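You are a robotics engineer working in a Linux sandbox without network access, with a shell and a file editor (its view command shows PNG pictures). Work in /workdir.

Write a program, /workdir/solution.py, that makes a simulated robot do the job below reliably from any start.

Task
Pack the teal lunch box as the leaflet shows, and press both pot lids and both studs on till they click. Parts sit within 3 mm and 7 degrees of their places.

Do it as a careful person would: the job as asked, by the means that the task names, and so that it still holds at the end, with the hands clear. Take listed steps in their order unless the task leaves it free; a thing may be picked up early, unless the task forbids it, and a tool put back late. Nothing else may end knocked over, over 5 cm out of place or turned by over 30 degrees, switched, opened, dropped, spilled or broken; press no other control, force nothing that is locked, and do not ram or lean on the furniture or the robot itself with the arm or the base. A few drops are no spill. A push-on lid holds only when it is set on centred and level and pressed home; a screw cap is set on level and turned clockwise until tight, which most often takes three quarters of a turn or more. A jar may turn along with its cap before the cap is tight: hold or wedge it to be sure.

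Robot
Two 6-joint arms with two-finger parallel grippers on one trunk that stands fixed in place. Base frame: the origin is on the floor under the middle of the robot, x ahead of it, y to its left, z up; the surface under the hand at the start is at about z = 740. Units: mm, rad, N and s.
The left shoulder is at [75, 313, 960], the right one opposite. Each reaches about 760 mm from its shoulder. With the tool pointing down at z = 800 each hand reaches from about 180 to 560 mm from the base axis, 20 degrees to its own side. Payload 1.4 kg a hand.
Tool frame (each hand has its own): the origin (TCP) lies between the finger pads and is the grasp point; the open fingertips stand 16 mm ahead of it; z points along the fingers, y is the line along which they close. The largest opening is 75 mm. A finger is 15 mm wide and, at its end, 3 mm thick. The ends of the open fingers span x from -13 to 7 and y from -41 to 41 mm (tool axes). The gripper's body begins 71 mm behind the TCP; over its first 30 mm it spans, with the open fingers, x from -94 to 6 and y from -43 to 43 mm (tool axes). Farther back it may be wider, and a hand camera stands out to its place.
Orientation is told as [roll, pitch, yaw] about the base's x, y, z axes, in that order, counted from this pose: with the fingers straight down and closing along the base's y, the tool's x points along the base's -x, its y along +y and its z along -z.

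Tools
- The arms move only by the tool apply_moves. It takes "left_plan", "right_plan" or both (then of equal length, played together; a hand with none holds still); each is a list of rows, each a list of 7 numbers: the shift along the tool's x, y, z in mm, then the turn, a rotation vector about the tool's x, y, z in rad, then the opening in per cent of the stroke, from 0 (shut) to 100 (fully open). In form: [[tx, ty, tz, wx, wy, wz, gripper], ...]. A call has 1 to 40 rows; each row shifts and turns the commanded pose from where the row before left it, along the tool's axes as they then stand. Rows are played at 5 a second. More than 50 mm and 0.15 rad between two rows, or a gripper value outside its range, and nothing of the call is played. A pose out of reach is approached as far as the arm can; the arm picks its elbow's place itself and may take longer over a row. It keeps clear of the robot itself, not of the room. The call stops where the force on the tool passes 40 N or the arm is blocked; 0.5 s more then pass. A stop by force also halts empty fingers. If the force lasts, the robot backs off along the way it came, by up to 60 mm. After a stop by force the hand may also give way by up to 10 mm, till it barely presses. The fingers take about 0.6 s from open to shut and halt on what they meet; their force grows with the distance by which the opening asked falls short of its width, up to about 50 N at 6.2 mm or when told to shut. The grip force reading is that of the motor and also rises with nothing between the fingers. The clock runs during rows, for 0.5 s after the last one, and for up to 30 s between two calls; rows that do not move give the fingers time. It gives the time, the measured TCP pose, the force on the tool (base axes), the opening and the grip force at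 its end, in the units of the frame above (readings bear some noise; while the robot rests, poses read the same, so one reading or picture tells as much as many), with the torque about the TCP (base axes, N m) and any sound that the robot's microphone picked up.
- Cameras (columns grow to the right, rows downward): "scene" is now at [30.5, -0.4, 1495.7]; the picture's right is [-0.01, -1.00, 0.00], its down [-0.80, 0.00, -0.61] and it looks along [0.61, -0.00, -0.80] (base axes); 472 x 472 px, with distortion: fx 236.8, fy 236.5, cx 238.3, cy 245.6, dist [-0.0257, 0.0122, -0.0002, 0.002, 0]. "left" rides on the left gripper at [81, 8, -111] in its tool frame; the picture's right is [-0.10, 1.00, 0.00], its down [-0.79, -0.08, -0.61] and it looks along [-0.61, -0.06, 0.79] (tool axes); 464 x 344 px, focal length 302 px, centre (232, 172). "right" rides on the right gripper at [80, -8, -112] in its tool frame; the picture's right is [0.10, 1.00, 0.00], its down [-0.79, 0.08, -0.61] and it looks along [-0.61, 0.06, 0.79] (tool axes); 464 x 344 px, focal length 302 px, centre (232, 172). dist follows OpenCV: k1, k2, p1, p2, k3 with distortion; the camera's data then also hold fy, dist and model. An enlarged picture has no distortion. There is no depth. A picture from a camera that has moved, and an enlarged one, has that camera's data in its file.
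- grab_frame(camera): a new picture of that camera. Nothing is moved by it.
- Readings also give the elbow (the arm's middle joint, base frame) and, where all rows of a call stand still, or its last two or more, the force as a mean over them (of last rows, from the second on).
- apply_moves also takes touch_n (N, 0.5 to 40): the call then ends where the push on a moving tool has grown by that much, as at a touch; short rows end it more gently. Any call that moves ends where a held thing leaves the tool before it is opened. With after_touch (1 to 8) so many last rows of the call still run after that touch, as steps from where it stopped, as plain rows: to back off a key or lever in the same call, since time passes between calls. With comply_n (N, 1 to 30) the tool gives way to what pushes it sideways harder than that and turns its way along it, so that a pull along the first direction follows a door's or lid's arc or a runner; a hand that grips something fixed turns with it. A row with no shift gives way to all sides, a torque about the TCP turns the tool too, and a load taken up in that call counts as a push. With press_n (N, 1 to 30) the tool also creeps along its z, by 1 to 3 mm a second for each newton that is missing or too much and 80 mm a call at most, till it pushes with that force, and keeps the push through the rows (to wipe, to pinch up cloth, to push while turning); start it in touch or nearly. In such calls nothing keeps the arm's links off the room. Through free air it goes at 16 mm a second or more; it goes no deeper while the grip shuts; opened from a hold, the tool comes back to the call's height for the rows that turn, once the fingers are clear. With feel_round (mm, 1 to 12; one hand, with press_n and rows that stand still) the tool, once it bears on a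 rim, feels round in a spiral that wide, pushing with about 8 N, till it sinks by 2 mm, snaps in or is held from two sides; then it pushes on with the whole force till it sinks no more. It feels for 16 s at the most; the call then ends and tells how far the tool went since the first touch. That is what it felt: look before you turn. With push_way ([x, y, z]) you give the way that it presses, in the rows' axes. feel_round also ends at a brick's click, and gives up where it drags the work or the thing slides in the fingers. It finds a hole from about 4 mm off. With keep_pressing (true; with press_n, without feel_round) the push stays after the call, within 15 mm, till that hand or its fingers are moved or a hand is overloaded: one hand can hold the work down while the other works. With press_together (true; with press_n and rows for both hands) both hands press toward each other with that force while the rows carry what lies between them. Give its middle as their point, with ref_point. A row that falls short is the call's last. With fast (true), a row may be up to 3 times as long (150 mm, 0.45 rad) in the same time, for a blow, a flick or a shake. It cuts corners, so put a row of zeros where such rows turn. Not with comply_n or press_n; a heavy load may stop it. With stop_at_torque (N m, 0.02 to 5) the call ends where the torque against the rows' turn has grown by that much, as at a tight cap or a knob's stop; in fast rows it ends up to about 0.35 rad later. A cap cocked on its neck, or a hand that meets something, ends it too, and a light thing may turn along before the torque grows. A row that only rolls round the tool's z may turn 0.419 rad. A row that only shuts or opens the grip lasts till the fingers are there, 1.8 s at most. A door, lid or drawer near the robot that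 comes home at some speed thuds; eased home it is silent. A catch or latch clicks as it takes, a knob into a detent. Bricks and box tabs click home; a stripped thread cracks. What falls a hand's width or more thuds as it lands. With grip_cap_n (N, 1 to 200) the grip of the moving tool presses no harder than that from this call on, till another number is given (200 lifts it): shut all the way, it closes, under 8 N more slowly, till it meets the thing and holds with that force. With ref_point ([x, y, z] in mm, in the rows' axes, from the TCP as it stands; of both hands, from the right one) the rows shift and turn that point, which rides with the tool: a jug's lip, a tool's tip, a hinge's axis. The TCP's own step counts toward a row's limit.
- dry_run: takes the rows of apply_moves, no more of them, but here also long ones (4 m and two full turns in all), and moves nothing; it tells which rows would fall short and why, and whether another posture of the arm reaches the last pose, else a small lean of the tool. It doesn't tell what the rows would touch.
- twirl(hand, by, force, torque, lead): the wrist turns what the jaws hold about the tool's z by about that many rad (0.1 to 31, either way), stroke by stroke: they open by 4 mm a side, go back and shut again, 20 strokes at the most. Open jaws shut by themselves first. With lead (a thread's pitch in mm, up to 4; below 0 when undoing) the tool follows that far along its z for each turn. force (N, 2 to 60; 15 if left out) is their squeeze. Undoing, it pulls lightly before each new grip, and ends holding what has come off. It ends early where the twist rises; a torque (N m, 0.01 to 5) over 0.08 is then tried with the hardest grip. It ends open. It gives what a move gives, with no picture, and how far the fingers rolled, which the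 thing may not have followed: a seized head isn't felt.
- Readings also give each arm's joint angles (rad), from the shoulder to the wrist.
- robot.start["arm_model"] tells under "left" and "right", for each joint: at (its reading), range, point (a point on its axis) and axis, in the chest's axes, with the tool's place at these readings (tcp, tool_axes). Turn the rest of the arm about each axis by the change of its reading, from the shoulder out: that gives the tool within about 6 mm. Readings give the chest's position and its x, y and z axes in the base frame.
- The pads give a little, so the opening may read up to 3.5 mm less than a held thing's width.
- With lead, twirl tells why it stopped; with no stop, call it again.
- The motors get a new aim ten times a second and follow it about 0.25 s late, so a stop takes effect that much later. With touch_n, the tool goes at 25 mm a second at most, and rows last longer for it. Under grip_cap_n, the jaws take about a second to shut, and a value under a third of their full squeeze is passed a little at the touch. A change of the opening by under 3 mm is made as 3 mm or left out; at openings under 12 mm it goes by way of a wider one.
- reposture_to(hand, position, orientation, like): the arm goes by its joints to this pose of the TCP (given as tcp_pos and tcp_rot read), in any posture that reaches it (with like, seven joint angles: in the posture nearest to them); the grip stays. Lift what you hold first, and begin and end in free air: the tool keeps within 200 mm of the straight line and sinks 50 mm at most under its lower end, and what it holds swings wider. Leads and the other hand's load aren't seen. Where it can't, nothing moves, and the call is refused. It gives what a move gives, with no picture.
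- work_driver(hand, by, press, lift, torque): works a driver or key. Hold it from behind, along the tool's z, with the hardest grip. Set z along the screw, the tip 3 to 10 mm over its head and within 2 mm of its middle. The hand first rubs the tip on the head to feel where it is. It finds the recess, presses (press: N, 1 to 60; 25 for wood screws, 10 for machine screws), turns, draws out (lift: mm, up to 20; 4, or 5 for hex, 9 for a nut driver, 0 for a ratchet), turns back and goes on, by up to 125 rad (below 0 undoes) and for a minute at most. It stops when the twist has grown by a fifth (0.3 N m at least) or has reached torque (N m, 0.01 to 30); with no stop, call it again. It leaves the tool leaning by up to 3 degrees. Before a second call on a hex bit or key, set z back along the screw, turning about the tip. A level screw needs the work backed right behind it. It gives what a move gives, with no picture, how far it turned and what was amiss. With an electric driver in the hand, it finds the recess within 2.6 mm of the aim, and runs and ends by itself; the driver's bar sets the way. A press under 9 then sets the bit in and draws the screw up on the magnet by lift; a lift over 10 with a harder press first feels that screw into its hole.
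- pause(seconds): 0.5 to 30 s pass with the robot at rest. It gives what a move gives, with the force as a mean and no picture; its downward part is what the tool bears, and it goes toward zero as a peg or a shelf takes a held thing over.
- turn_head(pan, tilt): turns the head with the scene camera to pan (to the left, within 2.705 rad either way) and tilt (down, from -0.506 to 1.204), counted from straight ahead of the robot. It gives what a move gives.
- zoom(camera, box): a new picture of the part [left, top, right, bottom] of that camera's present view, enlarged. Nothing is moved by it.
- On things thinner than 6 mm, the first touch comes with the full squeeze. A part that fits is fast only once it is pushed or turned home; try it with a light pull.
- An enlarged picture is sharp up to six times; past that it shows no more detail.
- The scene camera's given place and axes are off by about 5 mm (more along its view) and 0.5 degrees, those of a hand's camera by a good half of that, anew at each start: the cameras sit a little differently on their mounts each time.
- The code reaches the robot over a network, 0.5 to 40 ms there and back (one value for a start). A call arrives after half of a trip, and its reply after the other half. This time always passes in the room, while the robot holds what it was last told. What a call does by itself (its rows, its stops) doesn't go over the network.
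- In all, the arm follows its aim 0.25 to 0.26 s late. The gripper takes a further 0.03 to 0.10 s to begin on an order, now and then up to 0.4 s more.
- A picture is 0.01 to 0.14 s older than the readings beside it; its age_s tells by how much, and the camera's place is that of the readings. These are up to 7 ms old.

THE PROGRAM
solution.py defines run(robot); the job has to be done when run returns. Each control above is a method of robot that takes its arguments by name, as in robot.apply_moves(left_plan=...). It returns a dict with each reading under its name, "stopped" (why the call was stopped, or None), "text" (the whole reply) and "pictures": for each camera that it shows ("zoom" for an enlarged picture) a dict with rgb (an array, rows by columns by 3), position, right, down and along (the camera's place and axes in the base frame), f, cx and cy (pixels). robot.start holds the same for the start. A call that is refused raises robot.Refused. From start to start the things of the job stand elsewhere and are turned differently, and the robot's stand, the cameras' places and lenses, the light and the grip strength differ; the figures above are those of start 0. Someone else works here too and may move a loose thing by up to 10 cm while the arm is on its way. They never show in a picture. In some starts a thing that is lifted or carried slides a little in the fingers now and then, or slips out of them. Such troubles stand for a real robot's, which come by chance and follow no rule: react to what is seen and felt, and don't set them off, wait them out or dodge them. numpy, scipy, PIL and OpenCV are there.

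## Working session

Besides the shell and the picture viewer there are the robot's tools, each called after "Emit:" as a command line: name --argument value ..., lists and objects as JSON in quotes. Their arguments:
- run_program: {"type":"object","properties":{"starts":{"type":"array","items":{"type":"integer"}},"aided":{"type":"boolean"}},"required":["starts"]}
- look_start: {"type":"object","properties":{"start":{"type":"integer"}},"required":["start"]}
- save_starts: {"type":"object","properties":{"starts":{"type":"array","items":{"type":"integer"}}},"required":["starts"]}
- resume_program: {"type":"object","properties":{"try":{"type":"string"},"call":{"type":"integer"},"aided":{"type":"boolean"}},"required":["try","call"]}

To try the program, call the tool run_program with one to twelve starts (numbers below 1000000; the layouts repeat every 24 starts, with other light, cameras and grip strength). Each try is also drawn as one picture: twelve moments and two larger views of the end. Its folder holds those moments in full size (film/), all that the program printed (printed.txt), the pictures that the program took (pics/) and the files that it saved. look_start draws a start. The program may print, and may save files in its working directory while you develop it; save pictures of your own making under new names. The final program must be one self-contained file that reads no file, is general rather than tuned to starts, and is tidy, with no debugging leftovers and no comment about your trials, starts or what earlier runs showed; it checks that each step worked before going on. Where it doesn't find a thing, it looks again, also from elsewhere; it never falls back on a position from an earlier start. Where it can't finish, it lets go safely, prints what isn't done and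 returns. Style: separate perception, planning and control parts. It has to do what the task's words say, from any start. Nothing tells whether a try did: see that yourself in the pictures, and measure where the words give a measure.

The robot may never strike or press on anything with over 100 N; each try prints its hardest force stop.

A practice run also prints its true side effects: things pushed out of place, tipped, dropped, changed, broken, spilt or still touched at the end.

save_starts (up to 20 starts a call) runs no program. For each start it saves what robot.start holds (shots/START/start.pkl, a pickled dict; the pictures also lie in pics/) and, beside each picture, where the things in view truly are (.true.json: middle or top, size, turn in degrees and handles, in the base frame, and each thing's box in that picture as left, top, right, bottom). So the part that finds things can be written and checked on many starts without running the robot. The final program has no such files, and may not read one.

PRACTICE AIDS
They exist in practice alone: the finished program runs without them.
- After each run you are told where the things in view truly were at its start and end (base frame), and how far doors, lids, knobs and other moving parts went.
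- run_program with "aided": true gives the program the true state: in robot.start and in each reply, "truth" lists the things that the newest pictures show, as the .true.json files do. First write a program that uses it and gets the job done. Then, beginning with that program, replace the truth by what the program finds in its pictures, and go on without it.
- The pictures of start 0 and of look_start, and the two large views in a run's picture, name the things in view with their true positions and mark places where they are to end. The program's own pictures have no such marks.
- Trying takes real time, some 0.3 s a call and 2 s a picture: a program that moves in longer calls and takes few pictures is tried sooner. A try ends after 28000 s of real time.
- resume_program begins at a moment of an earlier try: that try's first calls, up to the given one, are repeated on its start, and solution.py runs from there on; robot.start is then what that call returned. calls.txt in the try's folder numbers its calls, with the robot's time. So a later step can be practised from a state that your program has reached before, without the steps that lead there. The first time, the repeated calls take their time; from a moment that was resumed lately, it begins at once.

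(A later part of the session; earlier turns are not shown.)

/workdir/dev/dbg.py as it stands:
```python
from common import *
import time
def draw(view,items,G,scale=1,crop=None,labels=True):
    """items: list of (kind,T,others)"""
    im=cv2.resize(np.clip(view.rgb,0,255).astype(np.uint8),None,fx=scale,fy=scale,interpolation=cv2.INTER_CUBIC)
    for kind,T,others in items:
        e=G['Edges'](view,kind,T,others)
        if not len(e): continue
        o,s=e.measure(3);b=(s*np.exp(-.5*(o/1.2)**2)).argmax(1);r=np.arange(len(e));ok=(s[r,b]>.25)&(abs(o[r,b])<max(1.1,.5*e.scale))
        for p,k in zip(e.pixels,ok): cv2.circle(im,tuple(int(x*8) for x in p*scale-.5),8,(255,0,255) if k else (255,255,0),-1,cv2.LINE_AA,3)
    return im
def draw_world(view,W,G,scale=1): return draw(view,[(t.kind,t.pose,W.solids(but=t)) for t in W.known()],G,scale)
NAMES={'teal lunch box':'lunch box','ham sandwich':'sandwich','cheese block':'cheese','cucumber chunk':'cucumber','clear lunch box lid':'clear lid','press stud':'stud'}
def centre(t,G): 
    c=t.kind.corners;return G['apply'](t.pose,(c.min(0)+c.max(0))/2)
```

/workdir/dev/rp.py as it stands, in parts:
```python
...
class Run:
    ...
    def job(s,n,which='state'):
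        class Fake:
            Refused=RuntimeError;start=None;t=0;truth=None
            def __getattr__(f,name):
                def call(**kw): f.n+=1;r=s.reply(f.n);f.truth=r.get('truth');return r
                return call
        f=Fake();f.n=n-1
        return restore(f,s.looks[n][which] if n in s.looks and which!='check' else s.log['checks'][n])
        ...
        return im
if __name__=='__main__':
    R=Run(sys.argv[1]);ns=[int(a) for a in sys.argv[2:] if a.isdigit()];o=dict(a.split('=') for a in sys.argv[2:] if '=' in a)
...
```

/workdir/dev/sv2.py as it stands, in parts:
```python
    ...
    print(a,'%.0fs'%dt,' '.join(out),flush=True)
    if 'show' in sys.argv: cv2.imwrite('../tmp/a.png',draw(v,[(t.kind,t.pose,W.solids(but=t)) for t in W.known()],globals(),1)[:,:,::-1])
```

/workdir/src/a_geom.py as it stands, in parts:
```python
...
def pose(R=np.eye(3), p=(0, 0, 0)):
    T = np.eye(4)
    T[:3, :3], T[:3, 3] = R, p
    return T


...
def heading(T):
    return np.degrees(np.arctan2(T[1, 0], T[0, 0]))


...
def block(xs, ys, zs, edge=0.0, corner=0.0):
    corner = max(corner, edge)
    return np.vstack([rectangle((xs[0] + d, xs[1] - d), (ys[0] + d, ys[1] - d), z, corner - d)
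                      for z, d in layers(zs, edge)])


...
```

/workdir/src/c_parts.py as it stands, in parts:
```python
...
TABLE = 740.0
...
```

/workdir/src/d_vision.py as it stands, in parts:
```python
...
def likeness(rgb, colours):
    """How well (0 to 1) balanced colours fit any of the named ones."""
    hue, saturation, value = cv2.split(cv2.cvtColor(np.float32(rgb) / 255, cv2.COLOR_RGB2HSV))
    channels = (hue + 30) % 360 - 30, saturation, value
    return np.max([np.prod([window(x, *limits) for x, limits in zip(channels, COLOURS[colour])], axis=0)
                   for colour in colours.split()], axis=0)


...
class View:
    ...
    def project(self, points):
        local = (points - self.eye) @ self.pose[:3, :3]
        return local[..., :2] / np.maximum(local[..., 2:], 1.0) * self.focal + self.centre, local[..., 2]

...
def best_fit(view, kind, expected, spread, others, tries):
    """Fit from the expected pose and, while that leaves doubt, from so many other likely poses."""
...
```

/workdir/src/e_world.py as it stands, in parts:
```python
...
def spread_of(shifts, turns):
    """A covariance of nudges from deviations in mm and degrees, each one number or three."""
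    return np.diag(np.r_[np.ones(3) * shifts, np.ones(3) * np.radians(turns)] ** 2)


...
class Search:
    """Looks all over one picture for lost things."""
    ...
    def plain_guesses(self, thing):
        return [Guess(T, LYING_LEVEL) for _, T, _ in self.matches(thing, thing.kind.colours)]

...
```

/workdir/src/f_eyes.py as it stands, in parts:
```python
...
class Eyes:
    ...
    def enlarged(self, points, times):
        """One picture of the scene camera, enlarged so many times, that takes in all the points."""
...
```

Emit:
run_program --starts '[48,49,50,51,52,53,54,55,56,57,58,59]' --aided true

```text
start 48: the program ran to its end; ended at 7 s after 12 calls; force stops 0; side effects: none; picture: runs/026_start48/film.png
truly, at the start (base frame, mm): teal lunch box middle [513.0, 111.0, 765.0], turned -93.0 degrees; ice pack middle [618.0, 487.0, 775.0], turned -90.0 degrees; divider middle [546.0, 315.0, 775.0], turned -90.0 degrees; divider middle [581.0, 315.0, 775.0], turned -90.0 degrees; divider middle [616.0, 315.0, 775.0], turned -90.0 degrees; ham sandwich middle [531.0, 603.0, 769.0], turned 77.0 degrees; ham sandwich middle [368.0, 158.0, 763.0], turned -69.0 degrees; cheese block middle [685.0, 529.0, 762.0], turned 81.0 degrees; flapjack middle [458.0, 307.0, 771.0], turned -90.0 degrees; cucumber chunk middle [341.0, 349.0, 762.0], turned 36.0 degrees; red pot middle [542.0, 475.0, 771.0], turned -90.0 degrees; yellow pot middle [542.0, 393.0, 771.0], turned -90.0 degrees; clear lunch box lid middle [566.0, -203.0, 778.0], turned -90.0 degrees; red pot lid middle [452.0, -88.0, 756.0], turned -90.0 degrees; yellow pot lid middle [323.0, 53.0, 746.0], turned -1.0 degrees; press stud middle [373.0, -265.0, 750.0], turned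 -69.0 degrees
truly, at the end (base frame, mm): teal lunch box middle [513.0, 111.0, 765.0], turned -93.0 degrees; ice pack middle [618.0, 487.0, 775.0], turned -90.0 degrees; divider middle [546.0, 315.0, 775.0], turned -90.0 degrees; divider middle [581.0, 315.0, 775.0], turned -90.0 degrees; divider middle [616.0, 315.0, 775.0], turned -90.0 degrees; ham sandwich middle [531.0, 603.0, 769.0], turned 77.0 degrees; ham sandwich middle [368.0, 158.0, 763.0], turned -69.0 degrees; cheese block middle [685.0, 529.0, 762.0], turned 81.0 degrees; flapjack middle [458.0, 307.0, 771.0], turned -90.0 degrees; cucumber chunk middle [341.0, 349.0, 762.0], turned 36.0 degrees; red pot middle [542.0, 475.0, 771.0], turned -90.0 degrees; yellow pot middle [542.0, 393.0, 771.0], turned -90.0 degrees; clear lunch box lid middle [566.0, -203.0, 778.0], turned -90.0 degrees; red pot lid middle [452.0, -88.0, 756.0], turned -90.0 degrees; yellow pot lid middle [323.0, 53.0, 746.0], turned -1.0 degrees; press stud middle [373.0, -265.0, 750.0], turned -69.0 degrees

start 49: the program ran to its end; ended at 7 s after 12 calls; force stops 0; side effects: none; picture: runs/026_start49/film.png
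truly, at the start (base frame, mm): teal lunch box middle [515.0, 12.0, 765.0], turned -90.0 degrees; ice pack middle [573.0, 510.0, 765.0], turned 177.0 degrees; divider middle [552.0, 207.0, 775.0], turned -91.0 degrees; divider middle [587.0, 206.0, 775.0], turned -91.0 degrees; divider middle [622.0, 206.0, 775.0], turned -91.0 degrees; ham sandwich middle [281.0, 267.0, 763.0], turned 76.0 degrees; ham sandwich middle [301.0, 401.0, 763.0], turned 162.0 degrees; cheese block middle [484.0, 377.0, 772.0], turned 55.0 degrees; flapjack middle [463.0, 200.0, 771.0], turned -91.0 degrees; cucumber chunk middle [359.0, 166.0, 762.0], turned -130.0 degrees; red pot middle [568.0, 366.0, 771.0], turned -128.0 degrees; yellow pot middle [549.0, 285.0, 771.0], turned -91.0 degrees; clear lunch box lid middle [566.0, -303.0, 778.0], turned -90.0 degrees; red pot lid middle [452.0, -188.0, 756.0], turned -90.0 degrees; yellow pot lid middle [311.0, 50.0, 746.0], turned 41.0 degrees; press stud middle [308.0, -371.0, 750.0], turned -134.0 degrees
truly, at the end (base frame, mm): teal lunch box middle [515.0, 12.0, 765.0], turned -90.0 degrees; ice pack middle [573.0, 510.0, 765.0], turned 177.0 degrees; divider middle [552.0, 207.0, 775.0], turned -91.0 degrees; divider middle [587.0, 206.0, 775.0], turned -91.0 degrees; divider middle [622.0, 206.0, 775.0], turned -91.0 degrees; ham sandwich middle [281.0, 267.0, 763.0], turned 76.0 degrees; ham sandwich middle [301.0, 401.0, 763.0], turned 162.0 degrees; cheese block middle [484.0, 377.0, 772.0], turned 55.0 degrees; flapjack middle [463.0, 200.0, 771.0], turned -91.0 degrees; cucumber chunk middle [359.0, 166.0, 762.0], turned -130.0 degrees; red pot middle [568.0, 366.0, 771.0], turned -128.0 degrees; yellow pot middle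 [549.0, 285.0, 771.0], turned -91.0 degrees; clear lunch box lid middle [566.0, -303.0, 778.0], turned -90.0 degrees; red pot lid middle [452.0, -188.0, 756.0], turned -90.0 degrees; yellow pot lid middle [311.0, 50.0, 746.0], turned 41.0 degrees; press stud middle [308.0, -371.0, 750.0], turned -134.0 degrees

start 50: the program ran to its end; ended at 8 s after 12 calls; force stops 0; side effects: none; picture: runs/026_start50/film.png
truly, at the start (base frame, mm): teal lunch box middle [465.0, 162.0, 765.0], turned -90.0 degrees; ice pack middle [634.0, 553.0, 765.0], turned 97.0 degrees; divider middle [494.0, 365.0, 775.0], turned -90.0 degrees; divider middle [530.0, 365.0, 775.0], turned -90.0 degrees; divider middle [564.0, 365.0, 775.0], turned -90.0 degrees; ham sandwich middle [523.0, 569.0, 773.0], turned 77.0 degrees; ham sandwich middle [299.0, 425.0, 763.0], turned 162.0 degrees; cheese block middle [264.0, 204.0, 762.0], turned 145.0 degrees; flapjack middle [408.0, 357.0, 771.0], turned -90.0 degrees; cucumber chunk middle [530.0, 661.0, 762.0], turned 106.0 degrees; red pot middle [638.0, 381.0, 761.0], turned -116.0 degrees; yellow pot middle [492.0, 443.0, 771.0], turned -90.0 degrees; clear lunch box lid middle [520.0, -155.0, 778.0], turned -93.0 degrees; red pot lid middle [413.0, -34.0, 756.0], turned -93.0 degrees; yellow pot lid middle [362.0, -122.0, 754.0], turned -78.0 degrees; press stud middle [666.0, 17.0, 750.0], turned 71.0 degrees
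truly, at the end (base frame, mm): teal lunch box middle [465.0, 162.0, 765.0], turned -90.0 degrees; ice pack middle [634.0, 553.0, 765.0], turned 97.0 degrees; divider middle [494.0, 365.0, 775.0], turned -90.0 degrees; divider middle [530.0, 365.0, 775.0], turned -90.0 degrees; divider middle [564.0, 365.0, 775.0], turned -90.0 degrees; ham sandwich middle [523.0, 569.0, 773.0], turned 77.0 degrees; ham sandwich middle [299.0, 425.0, 763.0], turned 162.0 degrees; cheese block middle [264.0, 204.0, 762.0], turned 145.0 degrees; flapjack middle [408.0, 357.0, 771.0], turned -90.0 degrees; cucumber chunk middle [530.0, 661.0, 762.0], turned 106.0 degrees; red pot middle [638.0, 381.0, 761.0], turned -116.0 degrees; yellow pot middle [492.0, 443.0, 771.0], turned -90.0 degrees; clear lunch box lid middle [520.0, -155.0, 778.0], turned -93.0 degrees; red pot lid middle [413.0, -34.0, 756.0], turned -93.0 degrees; yellow pot lid middle [362.0, -122.0, 754.0], turned -78.0 degrees; press stud middle [666.0, 17.0, 750.0], turned 71.0 degrees

start 51: the program ran to its end; ended at 7 s after 12 calls; force stops 0; side effects: none; picture: runs/026_start51/film.png
truly, at the start (base frame, mm): teal lunch box middle [455.0, -44.0, 765.0], turned -91.0 degrees; ice pack middle [568.0, 337.0, 775.0], turned -90.0 degrees; divider middle [496.0, 165.0, 775.0], turned -90.0 degrees; divider middle [531.0, 165.0, 775.0], turned -90.0 degrees; divider middle [566.0, 165.0, 775.0], turned -90.0 degrees; ham sandwich middle [635.0, 247.0, 763.0], turned -102.0 degrees; ham sandwich middle [336.0, 176.0, 768.0], turned 75.0 degrees; cheese block middle [328.0, 258.0, 762.0], turned -109.0 degrees; flapjack middle [408.0, 157.0, 771.0], turned -90.0 degrees; cucumber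 chunk middle [631.0, 421.0, 762.0], turned -75.0 degrees; red pot middle [464.0, 459.0, 765.0], turned 125.0 degrees; yellow pot middle [492.0, 243.0, 771.0], turned -90.0 degrees; clear lunch box lid middle [519.0, -355.0, 778.0], turned -89.0 degrees; red pot lid middle [403.0, -242.0, 756.0], turned -89.0 degrees; yellow pot lid middle [369.0, -346.0, 756.0], turned -69.0 degrees; press stud middle [307.0, -183.0, 750.0], turned -132.0 degrees
truly, at the end (base frame, mm): teal lunch box middle [455.0, -44.0, 765.0], turned -91.0 degrees; ice pack middle [568.0, 337.0, 775.0], turned -90.0 degrees; divider middle [496.0, 165.0, 775.0], turned -90.0 degrees; divider middle [531.0, 165.0, 775.0], turned -90.0 degrees; divider middle [566.0, 165.0, 775.0], turned -90.0 degrees; ham sandwich middle [635.0, 247.0, 763.0], turned -102.0 degrees; ham sandwich middle [336.0, 176.0, 768.0], turned 75.0 degrees; cheese block middle [328.0, 258.0, 762.0], turned -109.0 degrees; flapjack middle [408.0, 157.0, 771.0], turned -90.0 degrees; cucumber chunk middle [631.0, 421.0, 762.0], turned -75.0 degrees; red pot middle [464.0, 459.0, 765.0], turned 125.0 degrees; yellow pot middle [492.0, 243.0, 771.0], turned -90.0 degrees; clear lunch box lid middle [519.0, -355.0, 778.0], turned -89.0 degrees; red pot lid middle [403.0, -242.0, 756.0], turned -89.0 degrees; yellow pot lid middle [369.0, -346.0, 756.0], turned -69.0 degrees; press stud middle [307.0, -183.0, 750.0], turned -132.0 degrees

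start 52: the program ran to its end; ended at 5 s after 11 calls; force stops 0; side effects: none; picture: runs/026_start52/film.png
truly, at the start (base frame, mm): teal lunch box middle [491.0, 107.0, 765.0], turned -93.0 degrees; ice pack middle [686.0, 348.0, 765.0], turned 76.0 degrees; divider middle [546.0, 315.0, 775.0], turned -90.0 degrees; divider middle [581.0, 315.0, 775.0], turned -90.0 degrees; divider middle [616.0, 315.0, 775.0], turned -90.0 degrees; ham sandwich middle [311.0, 523.0, 763.0], turned 22.0 degrees; ham sandwich middle [335.0, 243.0, 763.0], turned 105.0 degrees; cheese block middle [542.0, 615.0, 756.0], turned -169.0 degrees; flapjack middle [458.0, 307.0, 771.0], turned -90.0 degrees; cucumber chunk middle [340.0, 321.0, 762.0], turned 131.0 degrees; red pot middle [542.0, 475.0, 771.0], turned -90.0 degrees; yellow pot middle [542.0, 393.0, 771.0], turned -90.0 degrees; clear lunch box lid middle [566.0, -203.0, 778.0], turned -90.0 degrees; red pot lid middle [452.0, -88.0, 756.0], turned -90.0 degrees; yellow pot lid middle [384.0, -251.0, 746.0], turned -4.0 degrees; press stud middle [454.0, -300.0, 760.0], turned -113.0 degrees
truly, at the end (base frame, mm): teal lunch box middle [491.0, 107.0, 765.0], turned -93.0 degrees; ice pack middle [686.0, 348.0, 765.0], turned 76.0 degrees; divider middle [546.0, 315.0, 775.0], turned -90.0 degrees; divider middle [581.0, 315.0, 775.0], turned -90.0 degrees; divider middle [616.0, 315.0, 775.0], turned -90.0 degrees; ham sandwich middle [311.0, 523.0, 763.0], turned 22.0 degrees; ham sandwich middle [335.0, 243.0, 763.0], turned 105.0 degrees; cheese block middle [542.0, 615.0, 756.0], turned -169.0 degrees; flapjack middle [458.0, 307.0, 771.0], turned -90.0 degrees; cucumber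 chunk middle [340.0, 321.0, 762.0], turned 131.0 degrees; red pot middle [542.0, 475.0, 771.0], turned -90.0 degrees; yellow pot middle [542.0, 393.0, 771.0], turned -90.0 degrees; clear lunch box lid middle [566.0, -203.0, 778.0], turned -90.0 degrees; red pot lid middle [452.0, -88.0, 756.0], turned -90.0 degrees; yellow pot lid middle [384.0, -251.0, 746.0], turned -4.0 degrees; press stud middle [454.0, -300.0, 760.0], turned -113.0 degrees

start 53: the program ran to its end; ended at 7 s after 12 calls; force stops 0; side effects: none; picture: runs/026_start53/film.png
truly, at the start (base frame, mm): teal lunch box middle [504.0, 16.0, 765.0], turned -93.0 degrees; ice pack middle [686.0, 464.0, 749.0], turned 120.0 degrees; divider middle [546.0, 215.0, 775.0], turned -90.0 degrees; divider middle [581.0, 215.0, 775.0], turned -90.0 degrees; divider middle [616.0, 215.0, 775.0], turned -90.0 degrees; ham sandwich middle [428.0, 459.0, 773.0], turned -73.0 degrees; ham sandwich middle [383.0, 338.0, 768.0], turned 99.0 degrees; cheese block middle [343.0, 226.0, 762.0], turned -141.0 degrees; flapjack middle [458.0, 207.0, 771.0], turned -90.0 degrees; cucumber chunk middle [665.0, 282.0, 766.0], turned -115.0 degrees; red pot middle [542.0, 375.0, 771.0], turned -90.0 degrees; yellow pot middle [542.0, 293.0, 771.0], turned -90.0 degrees; clear lunch box lid middle [566.0, -303.0, 778.0], turned -90.0 degrees; red pot lid middle [452.0, -188.0, 756.0], turned -90.0 degrees; yellow pot lid middle [362.0, -55.0, 746.0], turned 87.0 degrees; press stud middle [358.0, -330.0, 750.0], turned -25.0 degrees
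truly, at the end (base frame, mm): teal lunch box middle [504.0, 16.0, 765.0], turned -93.0 degrees; ice pack middle [686.0, 464.0, 749.0], turned 120.0 degrees; divider middle [546.0, 215.0, 775.0], turned -90.0 degrees; divider middle [581.0, 215.0, 775.0], turned -90.0 degrees; divider middle [616.0, 215.0, 775.0], turned -90.0 degrees; ham sandwich middle [428.0, 459.0, 773.0], turned -73.0 degrees; ham sandwich middle [383.0, 338.0, 768.0], turned 99.0 degrees; cheese block middle [343.0, 226.0, 762.0], turned -141.0 degrees; flapjack middle [458.0, 207.0, 771.0], turned -90.0 degrees; cucumber chunk middle [665.0, 282.0, 766.0], turned -115.0 degrees; red pot middle [542.0, 375.0, 771.0], turned -90.0 degrees; yellow pot middle [542.0, 293.0, 771.0], turned -90.0 degrees; clear lunch box lid middle [566.0, -303.0, 778.0], turned -90.0 degrees; red pot lid middle [452.0, -188.0, 756.0], turned -90.0 degrees; yellow pot lid middle [362.0, -55.0, 746.0], turned 87.0 degrees; press stud middle [358.0, -330.0, 750.0], turned -25.0 degrees

start 54: the program ran to its end; ended at 7 s after 12 calls; force stops 0; side effects: none; picture: runs/026_start54/film.png
truly, at the start (base frame, mm): teal lunch box middle [470.0, 63.0, 765.0], turned -86.0 degrees; ice pack middle [635.0, 452.0, 765.0], turned -84.0 degrees; divider middle [496.0, 265.0, 775.0], turned -90.0 degrees; divider middle [531.0, 265.0, 775.0], turned -90.0 degrees; divider middle [566.0, 265.0, 775.0], turned -90.0 degrees; ham sandwich middle [252.0, 435.0, 763.0], turned 55.0 degrees; ham sandwich middle [302.0, 252.0, 763.0], turned 98.0 degrees; cheese block middle [224.0, 308.0, 762.0], turned -31.0 degrees; flapjack middle [408.0, 257.0, 771.0], turned -90.0 degrees; cucumber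 chunk middle [422.0, 409.0, 772.0], turned -47.0 degrees; red pot middle [422.0, 521.0, 771.0], turned 167.0 degrees; yellow pot middle [492.0, 343.0, 771.0], turned -90.0 degrees; clear lunch box lid middle [516.0, -253.0, 778.0], turned -90.0 degrees; red pot lid middle [402.0, -138.0, 756.0], turned -90.0 degrees; yellow pot lid middle [212.0, -276.0, 746.0], turned -82.0 degrees; press stud middle [397.0, -226.0, 760.0], turned 145.0 degrees
truly, at the end (base frame, mm): teal lunch box middle [470.0, 63.0, 765.0], turned -86.0 degrees; ice pack middle [635.0, 452.0, 765.0], turned -84.0 degrees; divider middle [496.0, 265.0, 775.0], turned -90.0 degrees; divider middle [531.0, 265.0, 775.0], turned -90.0 degrees; divider middle [566.0, 265.0, 775.0], turned -90.0 degrees; ham sandwich middle [252.0, 435.0, 763.0], turned 55.0 degrees; ham sandwich middle [302.0, 252.0, 763.0], turned 98.0 degrees; cheese block middle [224.0, 308.0, 762.0], turned -31.0 degrees; flapjack middle [408.0, 257.0, 771.0], turned -90.0 degrees; cucumber chunk middle [422.0, 409.0, 772.0], turned -47.0 degrees; red pot middle [422.0, 521.0, 771.0], turned 167.0 degrees; yellow pot middle [492.0, 343.0, 771.0], turned -90.0 degrees; clear lunch box lid middle [516.0, -253.0, 778.0], turned -90.0 degrees; red pot lid middle [402.0, -138.0, 756.0], turned -90.0 degrees; yellow pot lid middle [212.0, -276.0, 746.0], turned -82.0 degrees; press stud middle [397.0, -226.0, 760.0], turned 145.0 degrees

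start 55: the program ran to its end; ended at 5 s after 11 calls; force stops 0; side effects: none; picture: runs/026_start55/film.png
truly, at the start (base frame, mm): teal lunch box middle [515.0, 112.0, 765.0], turned -90.0 degrees; ice pack middle [684.0, 436.0, 765.0], turned 74.0 degrees; divider middle [546.0, 315.0, 775.0], turned -90.0 degrees; divider middle [581.0, 315.0, 775.0], turned -90.0 degrees; divider middle [616.0, 315.0, 775.0], turned -90.0 degrees; ham sandwich middle [458.0, 545.0, 773.0], turned -90.0 degrees; ham sandwich middle [310.0, 148.0, 763.0], turned -104.0 degrees; cheese block middle [710.0, 291.0, 762.0], turned -82.0 degrees; flapjack middle [458.0, 307.0, 771.0], turned -90.0 degrees; cucumber chunk middle [438.0, 373.0, 772.0], turned 71.0 degrees; red pot middle [355.0, 510.0, 761.0], turned -107.0 degrees; yellow pot middle [542.0, 393.0, 771.0], turned -90.0 degrees; clear lunch box lid middle [566.0, -203.0, 778.0], turned -90.0 degrees; red pot lid middle [452.0, -88.0, 756.0], turned -90.0 degrees; yellow pot lid middle [245.0, -234.0, 746.0], turned -173.0 degrees; press stud middle [653.0, -15.0, 750.0], turned 130.0 degrees
truly, at the end (base frame, mm): teal lunch box middle [515.0, 112.0, 765.0], turned -90.0 degrees; ice pack middle [684.0, 436.0, 765.0], turned 74.0 degrees; divider middle [546.0, 315.0, 775.0], turned -90.0 degrees; divider middle [581.0, 315.0, 775.0], turned -90.0 degrees; divider middle [616.0, 315.0, 775.0], turned -90.0 degrees; ham sandwich middle [458.0, 545.0, 773.0], turned -90.0 degrees; ham sandwich middle [310.0, 148.0, 763.0], turned -104.0 degrees; cheese block middle [710.0, 291.0, 762.0], turned -82.0 degrees; flapjack middle [458.0, 307.0, 771.0], turned -90.0 degrees; cucumber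 chunk middle [438.0, 373.0, 772.0], turned 71.0 degrees; red pot middle [355.0, 510.0, 761.0], turned -107.0 degrees; yellow pot middle [542.0, 393.0, 771.0], turned -90.0 degrees; clear lunch box lid middle [566.0, -203.0, 778.0], turned -90.0 degrees; red pot lid middle [452.0, -88.0, 756.0], turned -90.0 degrees; yellow pot lid middle [245.0, -234.0, 746.0], turned -173.0 degrees; press stud middle [653.0, -15.0, 750.0], turned 130.0 degrees

start 56: the program ran to its end; ended at 7 s after 12 calls; force stops 0; side effects: none; picture: runs/026_start56/film.png
truly, at the start (base frame, mm): teal lunch box middle [462.0, 63.0, 765.0], turned -88.0 degrees; ice pack middle [505.0, 509.0, 775.0], turned -98.0 degrees; divider middle [496.0, 265.0, 775.0], turned -90.0 degrees; divider middle [531.0, 265.0, 775.0], turned -90.0 degrees; divider middle [566.0, 265.0, 775.0], turned -90.0 degrees; ham sandwich middle [186.0, 314.0, 763.0], turned -107.0 degrees; ham sandwich middle [391.0, 433.0, 773.0], turned 174.0 degrees; cheese block middle [323.0, 180.0, 762.0], turned 92.0 degrees; flapjack middle [408.0, 257.0, 771.0], turned -90.0 degrees; cucumber chunk middle [660.0, 329.0, 762.0], turned -10.0 degrees; red pot middle [346.0, 561.0, 761.0], turned -76.0 degrees; yellow pot middle [492.0, 343.0, 771.0], turned -90.0 degrees; clear lunch box lid middle [516.0, -253.0, 778.0], turned -90.0 degrees; red pot lid middle [402.0, -138.0, 756.0], turned -90.0 degrees; yellow pot lid middle [402.0, -218.0, 756.0], turned -90.0 degrees; press stud middle [332.0, -335.0, 750.0], turned -158.0 degrees
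truly, at the end (base frame, mm): teal lunch box middle [462.0, 63.0, 765.0], turned -88.0 degrees; ice pack middle [505.0, 509.0, 775.0], turned -98.0 degrees; divider middle [496.0, 265.0, 775.0], turned -90.0 degrees; divider middle [531.0, 265.0, 775.0], turned -90.0 degrees; divider middle [566.0, 265.0, 775.0], turned -90.0 degrees; ham sandwich middle [186.0, 314.0, 763.0], turned -107.0 degrees; ham sandwich middle [391.0, 433.0, 773.0], turned 174.0 degrees; cheese block middle [323.0, 180.0, 762.0], turned 92.0 degrees; flapjack middle [408.0, 257.0, 771.0], turned -90.0 degrees; cucumber chunk middle [660.0, 329.0, 762.0], turned -10.0 degrees; red pot middle [346.0, 561.0, 761.0], turned -76.0 degrees; yellow pot middle [492.0, 343.0, 771.0], turned -90.0 degrees; clear lunch box lid middle [516.0, -253.0, 778.0], turned -90.0 degrees; red pot lid middle [402.0, -138.0, 756.0], turned -90.0 degrees; yellow pot lid middle [402.0, -218.0, 756.0], turned -90.0 degrees; press stud middle [332.0, -335.0, 750.0], turned -158.0 degrees

start 57: the program ran to its end; ended at 6 s after 12 calls; force stops 0; side effects: none; picture: runs/026_start57/film.png
truly, at the start (base frame, mm): teal lunch box middle [515.0, -38.0, 765.0], turned -90.0 degrees; ice pack middle [430.0, 468.0, 747.0], turned 165.0 degrees; divider middle [564.0, 162.0, 775.0], turned -87.0 degrees; divider middle [599.0, 164.0, 775.0], turned -87.0 degrees; divider middle [634.0, 165.0, 775.0], turned -87.0 degrees; ham sandwich middle [398.0, 237.0, 768.0], turned 102.0 degrees; ham sandwich middle [552.0, 415.0, 773.0], turned 98.0 degrees; cheese block middle [445.0, 361.0, 772.0], turned 88.0 degrees; flapjack middle [476.0, 150.0, 771.0], turned -87.0 degrees; cucumber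 chunk middle [354.0, 358.0, 762.0], turned -22.0 degrees; red pot middle [529.0, 335.0, 771.0], turned -75.0 degrees; yellow pot middle [556.0, 240.0, 771.0], turned -87.0 degrees; clear lunch box lid middle [566.0, -353.0, 778.0], turned -90.0 degrees; red pot lid middle [452.0, -238.0, 756.0], turned -90.0 degrees; yellow pot lid middle [281.0, -341.0, 746.0], turned 123.0 degrees; press stud middle [312.0, -124.0, 750.0], turned -134.0 degrees
truly, at the end (base frame, mm): teal lunch box middle [515.0, -38.0, 765.0], turned -90.0 degrees; ice pack middle [430.0, 468.0, 747.0], turned 165.0 degrees; divider middle [564.0, 162.0, 775.0], turned -87.0 degrees; divider middle [599.0, 164.0, 775.0], turned -87.0 degrees; divider middle [634.0, 165.0, 775.0], turned -87.0 degrees; ham sandwich middle [398.0, 237.0, 768.0], turned 102.0 degrees; ham sandwich middle [552.0, 415.0, 773.0], turned 98.0 degrees; cheese block middle [445.0, 361.0, 772.0], turned 88.0 degrees; flapjack middle [476.0, 150.0, 771.0], turned -87.0 degrees; cucumber chunk middle [354.0, 358.0, 762.0], turned -22.0 degrees; red pot middle [529.0, 335.0, 771.0], turned -75.0 degrees; yellow pot middle [556.0, 240.0, 771.0], turned -87.0 degrees; clear lunch box lid middle [566.0, -353.0, 778.0], turned -90.0 degrees; red pot lid middle [452.0, -238.0, 756.0], turned -90.0 degrees; yellow pot lid middle [281.0, -341.0, 746.0], turned 123.0 degrees; press stud middle [507.0, -542.0, 750.0], turned 12.0 degrees

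start 58: the program ran to its end; ended at 8 s after 12 calls; force stops 0; side effects: none; picture: runs/026_start58/film.png
truly, at the start (base frame, mm): teal lunch box middle [515.0, 12.0, 765.0], turned -90.0 degrees; ice pack middle [470.0, 464.0, 775.0], turned 96.0 degrees; divider middle [556.0, 214.0, 775.0], turned -91.0 degrees; divider middle [591.0, 214.0, 775.0], turned -91.0 degrees; divider middle [626.0, 213.0, 775.0], turned -91.0 degrees; ham sandwich middle [398.0, 372.0, 768.0], turned -28.0 degrees; ham sandwich middle [316.0, 131.0, 763.0], turned 165.0 degrees; cheese block middle [346.0, 270.0, 762.0], turned -99.0 degrees; flapjack middle [468.0, 209.0, 771.0], turned -91.0 degrees; cucumber chunk middle [528.0, 436.0, 772.0], turned -102.0 degrees; red pot middle [396.0, 496.0, 761.0], turned 122.0 degrees; yellow pot middle [554.0, 293.0, 771.0], turned -91.0 degrees; clear lunch box lid middle [566.0, -303.0, 778.0], turned -90.0 degrees; red pot lid middle [452.0, -188.0, 756.0], turned -90.0 degrees; yellow pot lid middle [425.0, -347.0, 756.0], turned -35.0 degrees; press stud middle [358.0, -124.0, 750.0], turned -70.0 degrees
truly, at the end (base frame, mm): teal lunch box middle [515.0, 12.0, 765.0], turned -90.0 degrees; ice pack middle [470.0, 464.0, 775.0], turned 96.0 degrees; divider middle [556.0, 214.0, 775.0], turned -91.0 degrees; divider middle [591.0, 214.0, 775.0], turned -91.0 degrees; divider middle [626.0, 213.0, 775.0], turned -91.0 degrees; ham sandwich middle [398.0, 372.0, 768.0], turned -28.0 degrees; ham sandwich middle [316.0, 131.0, 763.0], turned 165.0 degrees; cheese block middle [346.0, 270.0, 762.0], turned -99.0 degrees; flapjack middle [468.0, 209.0, 771.0], turned -91.0 degrees; cucumber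 chunk middle [528.0, 436.0, 772.0], turned -102.0 degrees; red pot middle [396.0, 496.0, 761.0], turned 122.0 degrees; yellow pot middle [554.0, 293.0, 771.0], turned -91.0 degrees; clear lunch box lid middle [566.0, -303.0, 778.0], turned -90.0 degrees; red pot lid middle [452.0, -188.0, 756.0], turned -90.0 degrees; yellow pot lid middle [425.0, -347.0, 756.0], turned -35.0 degrees; press stud middle [358.0, -124.0, 750.0], turned -70.0 degrees

start 59: the program ran to its end; ended at 7 s after 12 calls; force stops 0; side effects: none; picture: runs/026_start59/film.png
truly, at the start (base frame, mm): teal lunch box middle [489.0, 10.0, 765.0], turned -88.0 degrees; ice pack middle [618.0, 387.0, 775.0], turned -90.0 degrees; divider middle [546.0, 215.0, 775.0], turned -90.0 degrees; divider middle [581.0, 215.0, 775.0], turned -90.0 degrees; divider middle [616.0, 215.0, 775.0], turned -90.0 degrees; ham sandwich middle [322.0, 414.0, 763.0], turned 91.0 degrees; ham sandwich middle [389.0, 406.0, 769.0], turned 103.0 degrees; cheese block middle [271.0, 210.0, 762.0], turned -129.0 degrees; flapjack middle [458.0, 207.0, 771.0], turned -90.0 degrees; cucumber chunk middle [519.0, 470.0, 772.0], turned -99.0 degrees; red pot middle [549.0, 392.0, 771.0], turned -69.0 degrees; yellow pot middle [542.0, 293.0, 771.0], turned -90.0 degrees; clear lunch box lid middle [566.0, -303.0, 778.0], turned -90.0 degrees; red pot lid middle [452.0, -188.0, 756.0], turned -90.0 degrees; yellow pot lid middle [267.0, -347.0, 746.0], turned 65.0 degrees; press stud middle [364.0, -435.0, 750.0], turned 2.0 degrees
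truly, at the end (base frame, mm): teal lunch box middle [489.0, 10.0, 765.0], turned -88.0 degrees; ice pack middle [618.0, 387.0, 775.0], turned -90.0 degrees; divider middle [546.0, 215.0, 775.0], turned -90.0 degrees; divider middle [581.0, 215.0, 775.0], turned -90.0 degrees; divider middle [616.0, 215.0, 775.0], turned -90.0 degrees; ham sandwich middle [322.0, 414.0, 763.0], turned 91.0 degrees; ham sandwich middle [389.0, 406.0, 769.0], turned 103.0 degrees; cheese block middle [271.0, 210.0, 762.0], turned -129.0 degrees; flapjack middle [458.0, 207.0, 771.0], turned -90.0 degrees; cucumber chunk middle [519.0, 470.0, 772.0], turned -99.0 degrees; red pot middle [549.0, 392.0, 771.0], turned -69.0 degrees; yellow pot middle [542.0, 293.0, 771.0], turned -90.0 degrees; clear lunch box lid middle [566.0, -303.0, 778.0], turned -90.0 degrees; red pot lid middle [452.0, -188.0, 756.0], turned -90.0 degrees; yellow pot lid middle [267.0, -347.0, 746.0], turned 65.0 degrees; press stud middle [364.0, -435.0, 750.0], turned 2.0 degrees
```

```bash
cd /workdir/dev; export OMP_NUM_THREADS=1; (python3 sv2.py 026_start{48,49,50,51,52,53} & python3 sv2.py 026_start{54,55,56,57,58,59}; wait) | sort
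```

```text
026_start48 38s che:LOST
026_start49 16s 
026_start50 61s fooboa:LOST clelid:LOST div0:[ 6.  4. -2.] 11/3 div1:[ 8.  4. -3.] 73/0 div2:[  3.  12. -24.] 90/3 redpotlid:[  5.  -0. -10.] 0/0 yelpotlid:LOST
026_start51 20s san0:[-0.  2.  8.] 29/13
026_start52 19s redpot:[ 6.  3. -5.] 2/0
026_start53 28s san1:[-0. -0.  2.] 16/11
026_start54 27s 
026_start55 14s 
026_start56 51s 
026_start57 40s 
026_start58 14s 
026_start59 34s 
```

```bash
cd /workdir/dev; export OMP_NUM_THREADS=1; cat > mos.py <<'E'
"""mos.py RUN... -> tmp/m_RUN.pkl (balanced survey view + truth)"""
from rp import *
def mosaic(name):
    f=f'/workdir/tmp/m_{name}.pkl'
    R=Run(name);n=min(k for k in R.looks if R.looks[k]['hand']=='scene');j=R.job(n)
    v=j.eyes.enlarged(block((140,780),(-620,720),(TABLE,TABLE+50)),3.75);truth={}
    for k in range(n,j.robot.n+1):
        for u in R.calls[k].get('truth') or []: truth[(u['name'],tuple(u['centre']))]=u
    return j,v,list(truth.values())
if __name__=='__main__':
    ims=[]
    for a in sys.argv[1:]:
        j,v,_=mosaic(a);print(a,j.eyes.tints['scene'][0].round());im=cv2.resize(np.uint8(v.rgb.clip(0,255))[:470,230:1450,::-1],None,fx=.62,fy=.62,interpolation=cv2.INTER_AREA);cv2.putText(im,a[-2:],(5,20),0,.7,(255,0,255),2);ims.append(im)
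    cv2.imwrite('../tmp/a.png',np.vstack([np.hstack(ims[k:k+2]) for k in range(0,len(ims),2)]))
E
python3 mos.py 026_start{48,50,51,53,56,57,59,54}
```

```text
026_start48 [177. 145. 108.]
026_start50 [127.  99.  66.]
026_start51 [153. 120.  88.]
026_start53 [168. 143. 111.]
026_start56 [157. 124.  95.]
026_start57 [138. 108.  79.]
026_start59 [162. 128.  90.]
026_start54 [143. 107.  65.]
```

View /workdir/tmp/a.png

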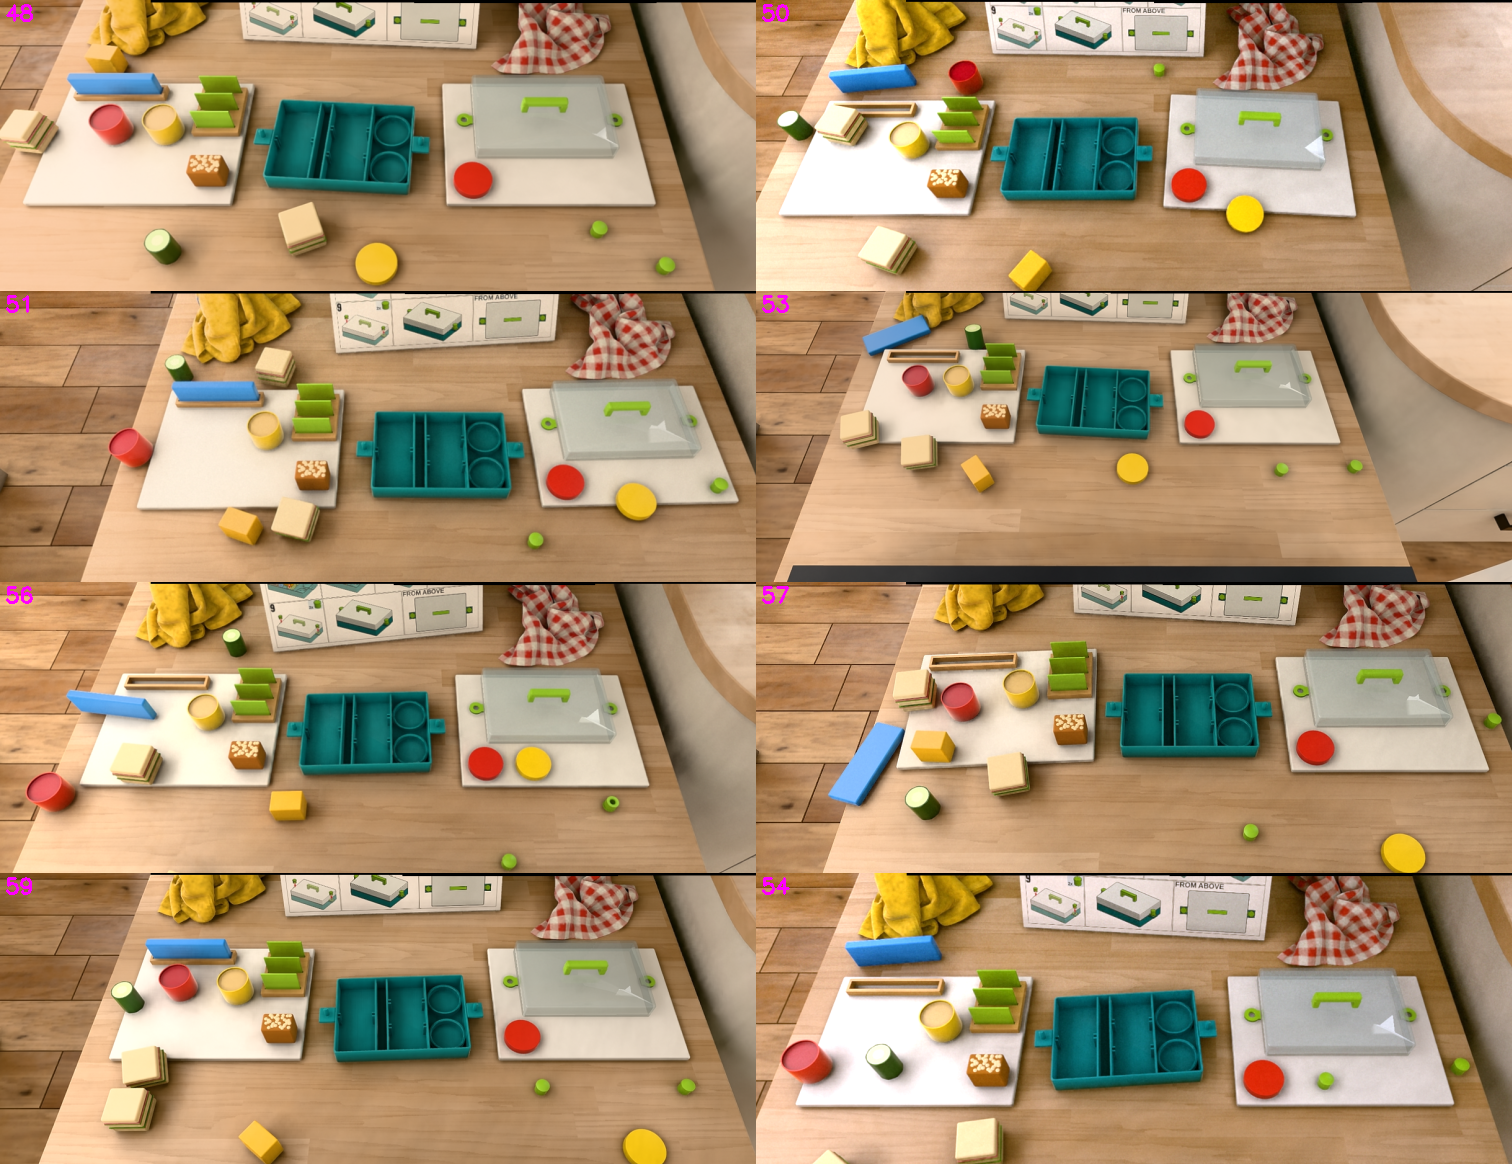

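```bash
cd /workdir/dev; export OMP_NUM_THREADS=1; cat > q.py <<'E'
from mos import *
hsv=lambda v,p:cv2.cvtColor(v.rgb[int(p[1])-2:int(p[1])+3,int(p[0])-2:int(p[0])+3].mean((0,1))[None,None]/255,cv2.COLOR_RGB2HSV)[0,0].round(2).tolist()
j,v,T=mosaic('026_start50');W=j.world;S=Search(W,v,spread_of((0,0,8),.6))
for t in W.fixtures[1:]:
    print(t)
    for g in S.plain_guesses(t)[:6]:
        f=best_fit(v,t.kind,g.pose,g.spread+S.doubt,[],4);print('  ',g.pose[:3,3].round(),round(heading(g.pose)),round(f.quality,2),f.count,f.pose[:3,3].round())
print([hsv(v,v.project(np.array(p))[0]) for p in ((400,500,750),(340,500,740),(400,700,740),(400,-150,750))])
im1=np.dstack([likeness(S.rgb,'white')*255]*3)[:470,230:1450]
j,v,T=mosaic('026_start48');W=j.world;S=Search(W,v)
print([hsv(v,v.project(np.array(p))[0]) for p in ((685,529,784),(665,529,765))])
im2=np.dstack([likeness(S.rgb,'yellow')*255]*3)[:200,230:630]
p=v.project(np.array((685,529,770.)))[0].astype(int)
cv2.imwrite('../tmp/a.png',np.uint8(np.hstack([cv2.resize(im1,None,fx=.6,fy=.6),cv2.resize(im2,(564,282)),cv2.resize(v.rgb[p[1]-50:p[1]+50,p[0]-50:p[0]+50,::-1].clip(0,255),(282,282))])))
E
python3 q.py
```

```text
food board
   [ 504. -178.  740.] -110 0.07 193 [ 498. -177.  740.]
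   [472. 463. 740.] -90 0.68 207 [477. 472. 724.]
   [ 418. -157.  740.] 90 0.27 241 [ 430. -155.  731.]
   [ 373. -560.  740.] -120 0.06 223 [ 372. -557.  725.]
   [ 642. -630.  740.] -160 0.07 180 [ 640. -623.  725.]
   [ 426. -439.  740.] 30 0.05 236 [ 418. -437.  724.]
lid board
   [ 474. -156.  740.] 90 0.65 136 [ 479. -158.  733.]
   [ 504. -172.  740.] 60 0.1 134 [ 503. -168.  733.]
   [464. 467. 740.] 90 0.71 137 [479. 475. 722.]
   [429. 469. 740.] 120 0.07 147 [430. 472. 740.]
   [ 426. -499.  740.] 20 0.2 148 [ 432. -499.  746.]
   [ 674. -522.  740.] 90 0.07 119 [ 672. -520.  733.]
[[8.329999923706055, 0.03999999910593033, 1.2599999904632568], [26.43000030517578, 0.3100000023841858, 1.0499999523162842], [30.860000610351562, 0.5400000214576721, 0.6399999856948853], [25.309999465942383, 0.07999999821186066, 0.8899999856948853]]
[[34.540000915527344, 0.46000000834465027, 1.0], [40.61000061035156, 0.8600000143051147, 0.8700000047683716]]
```

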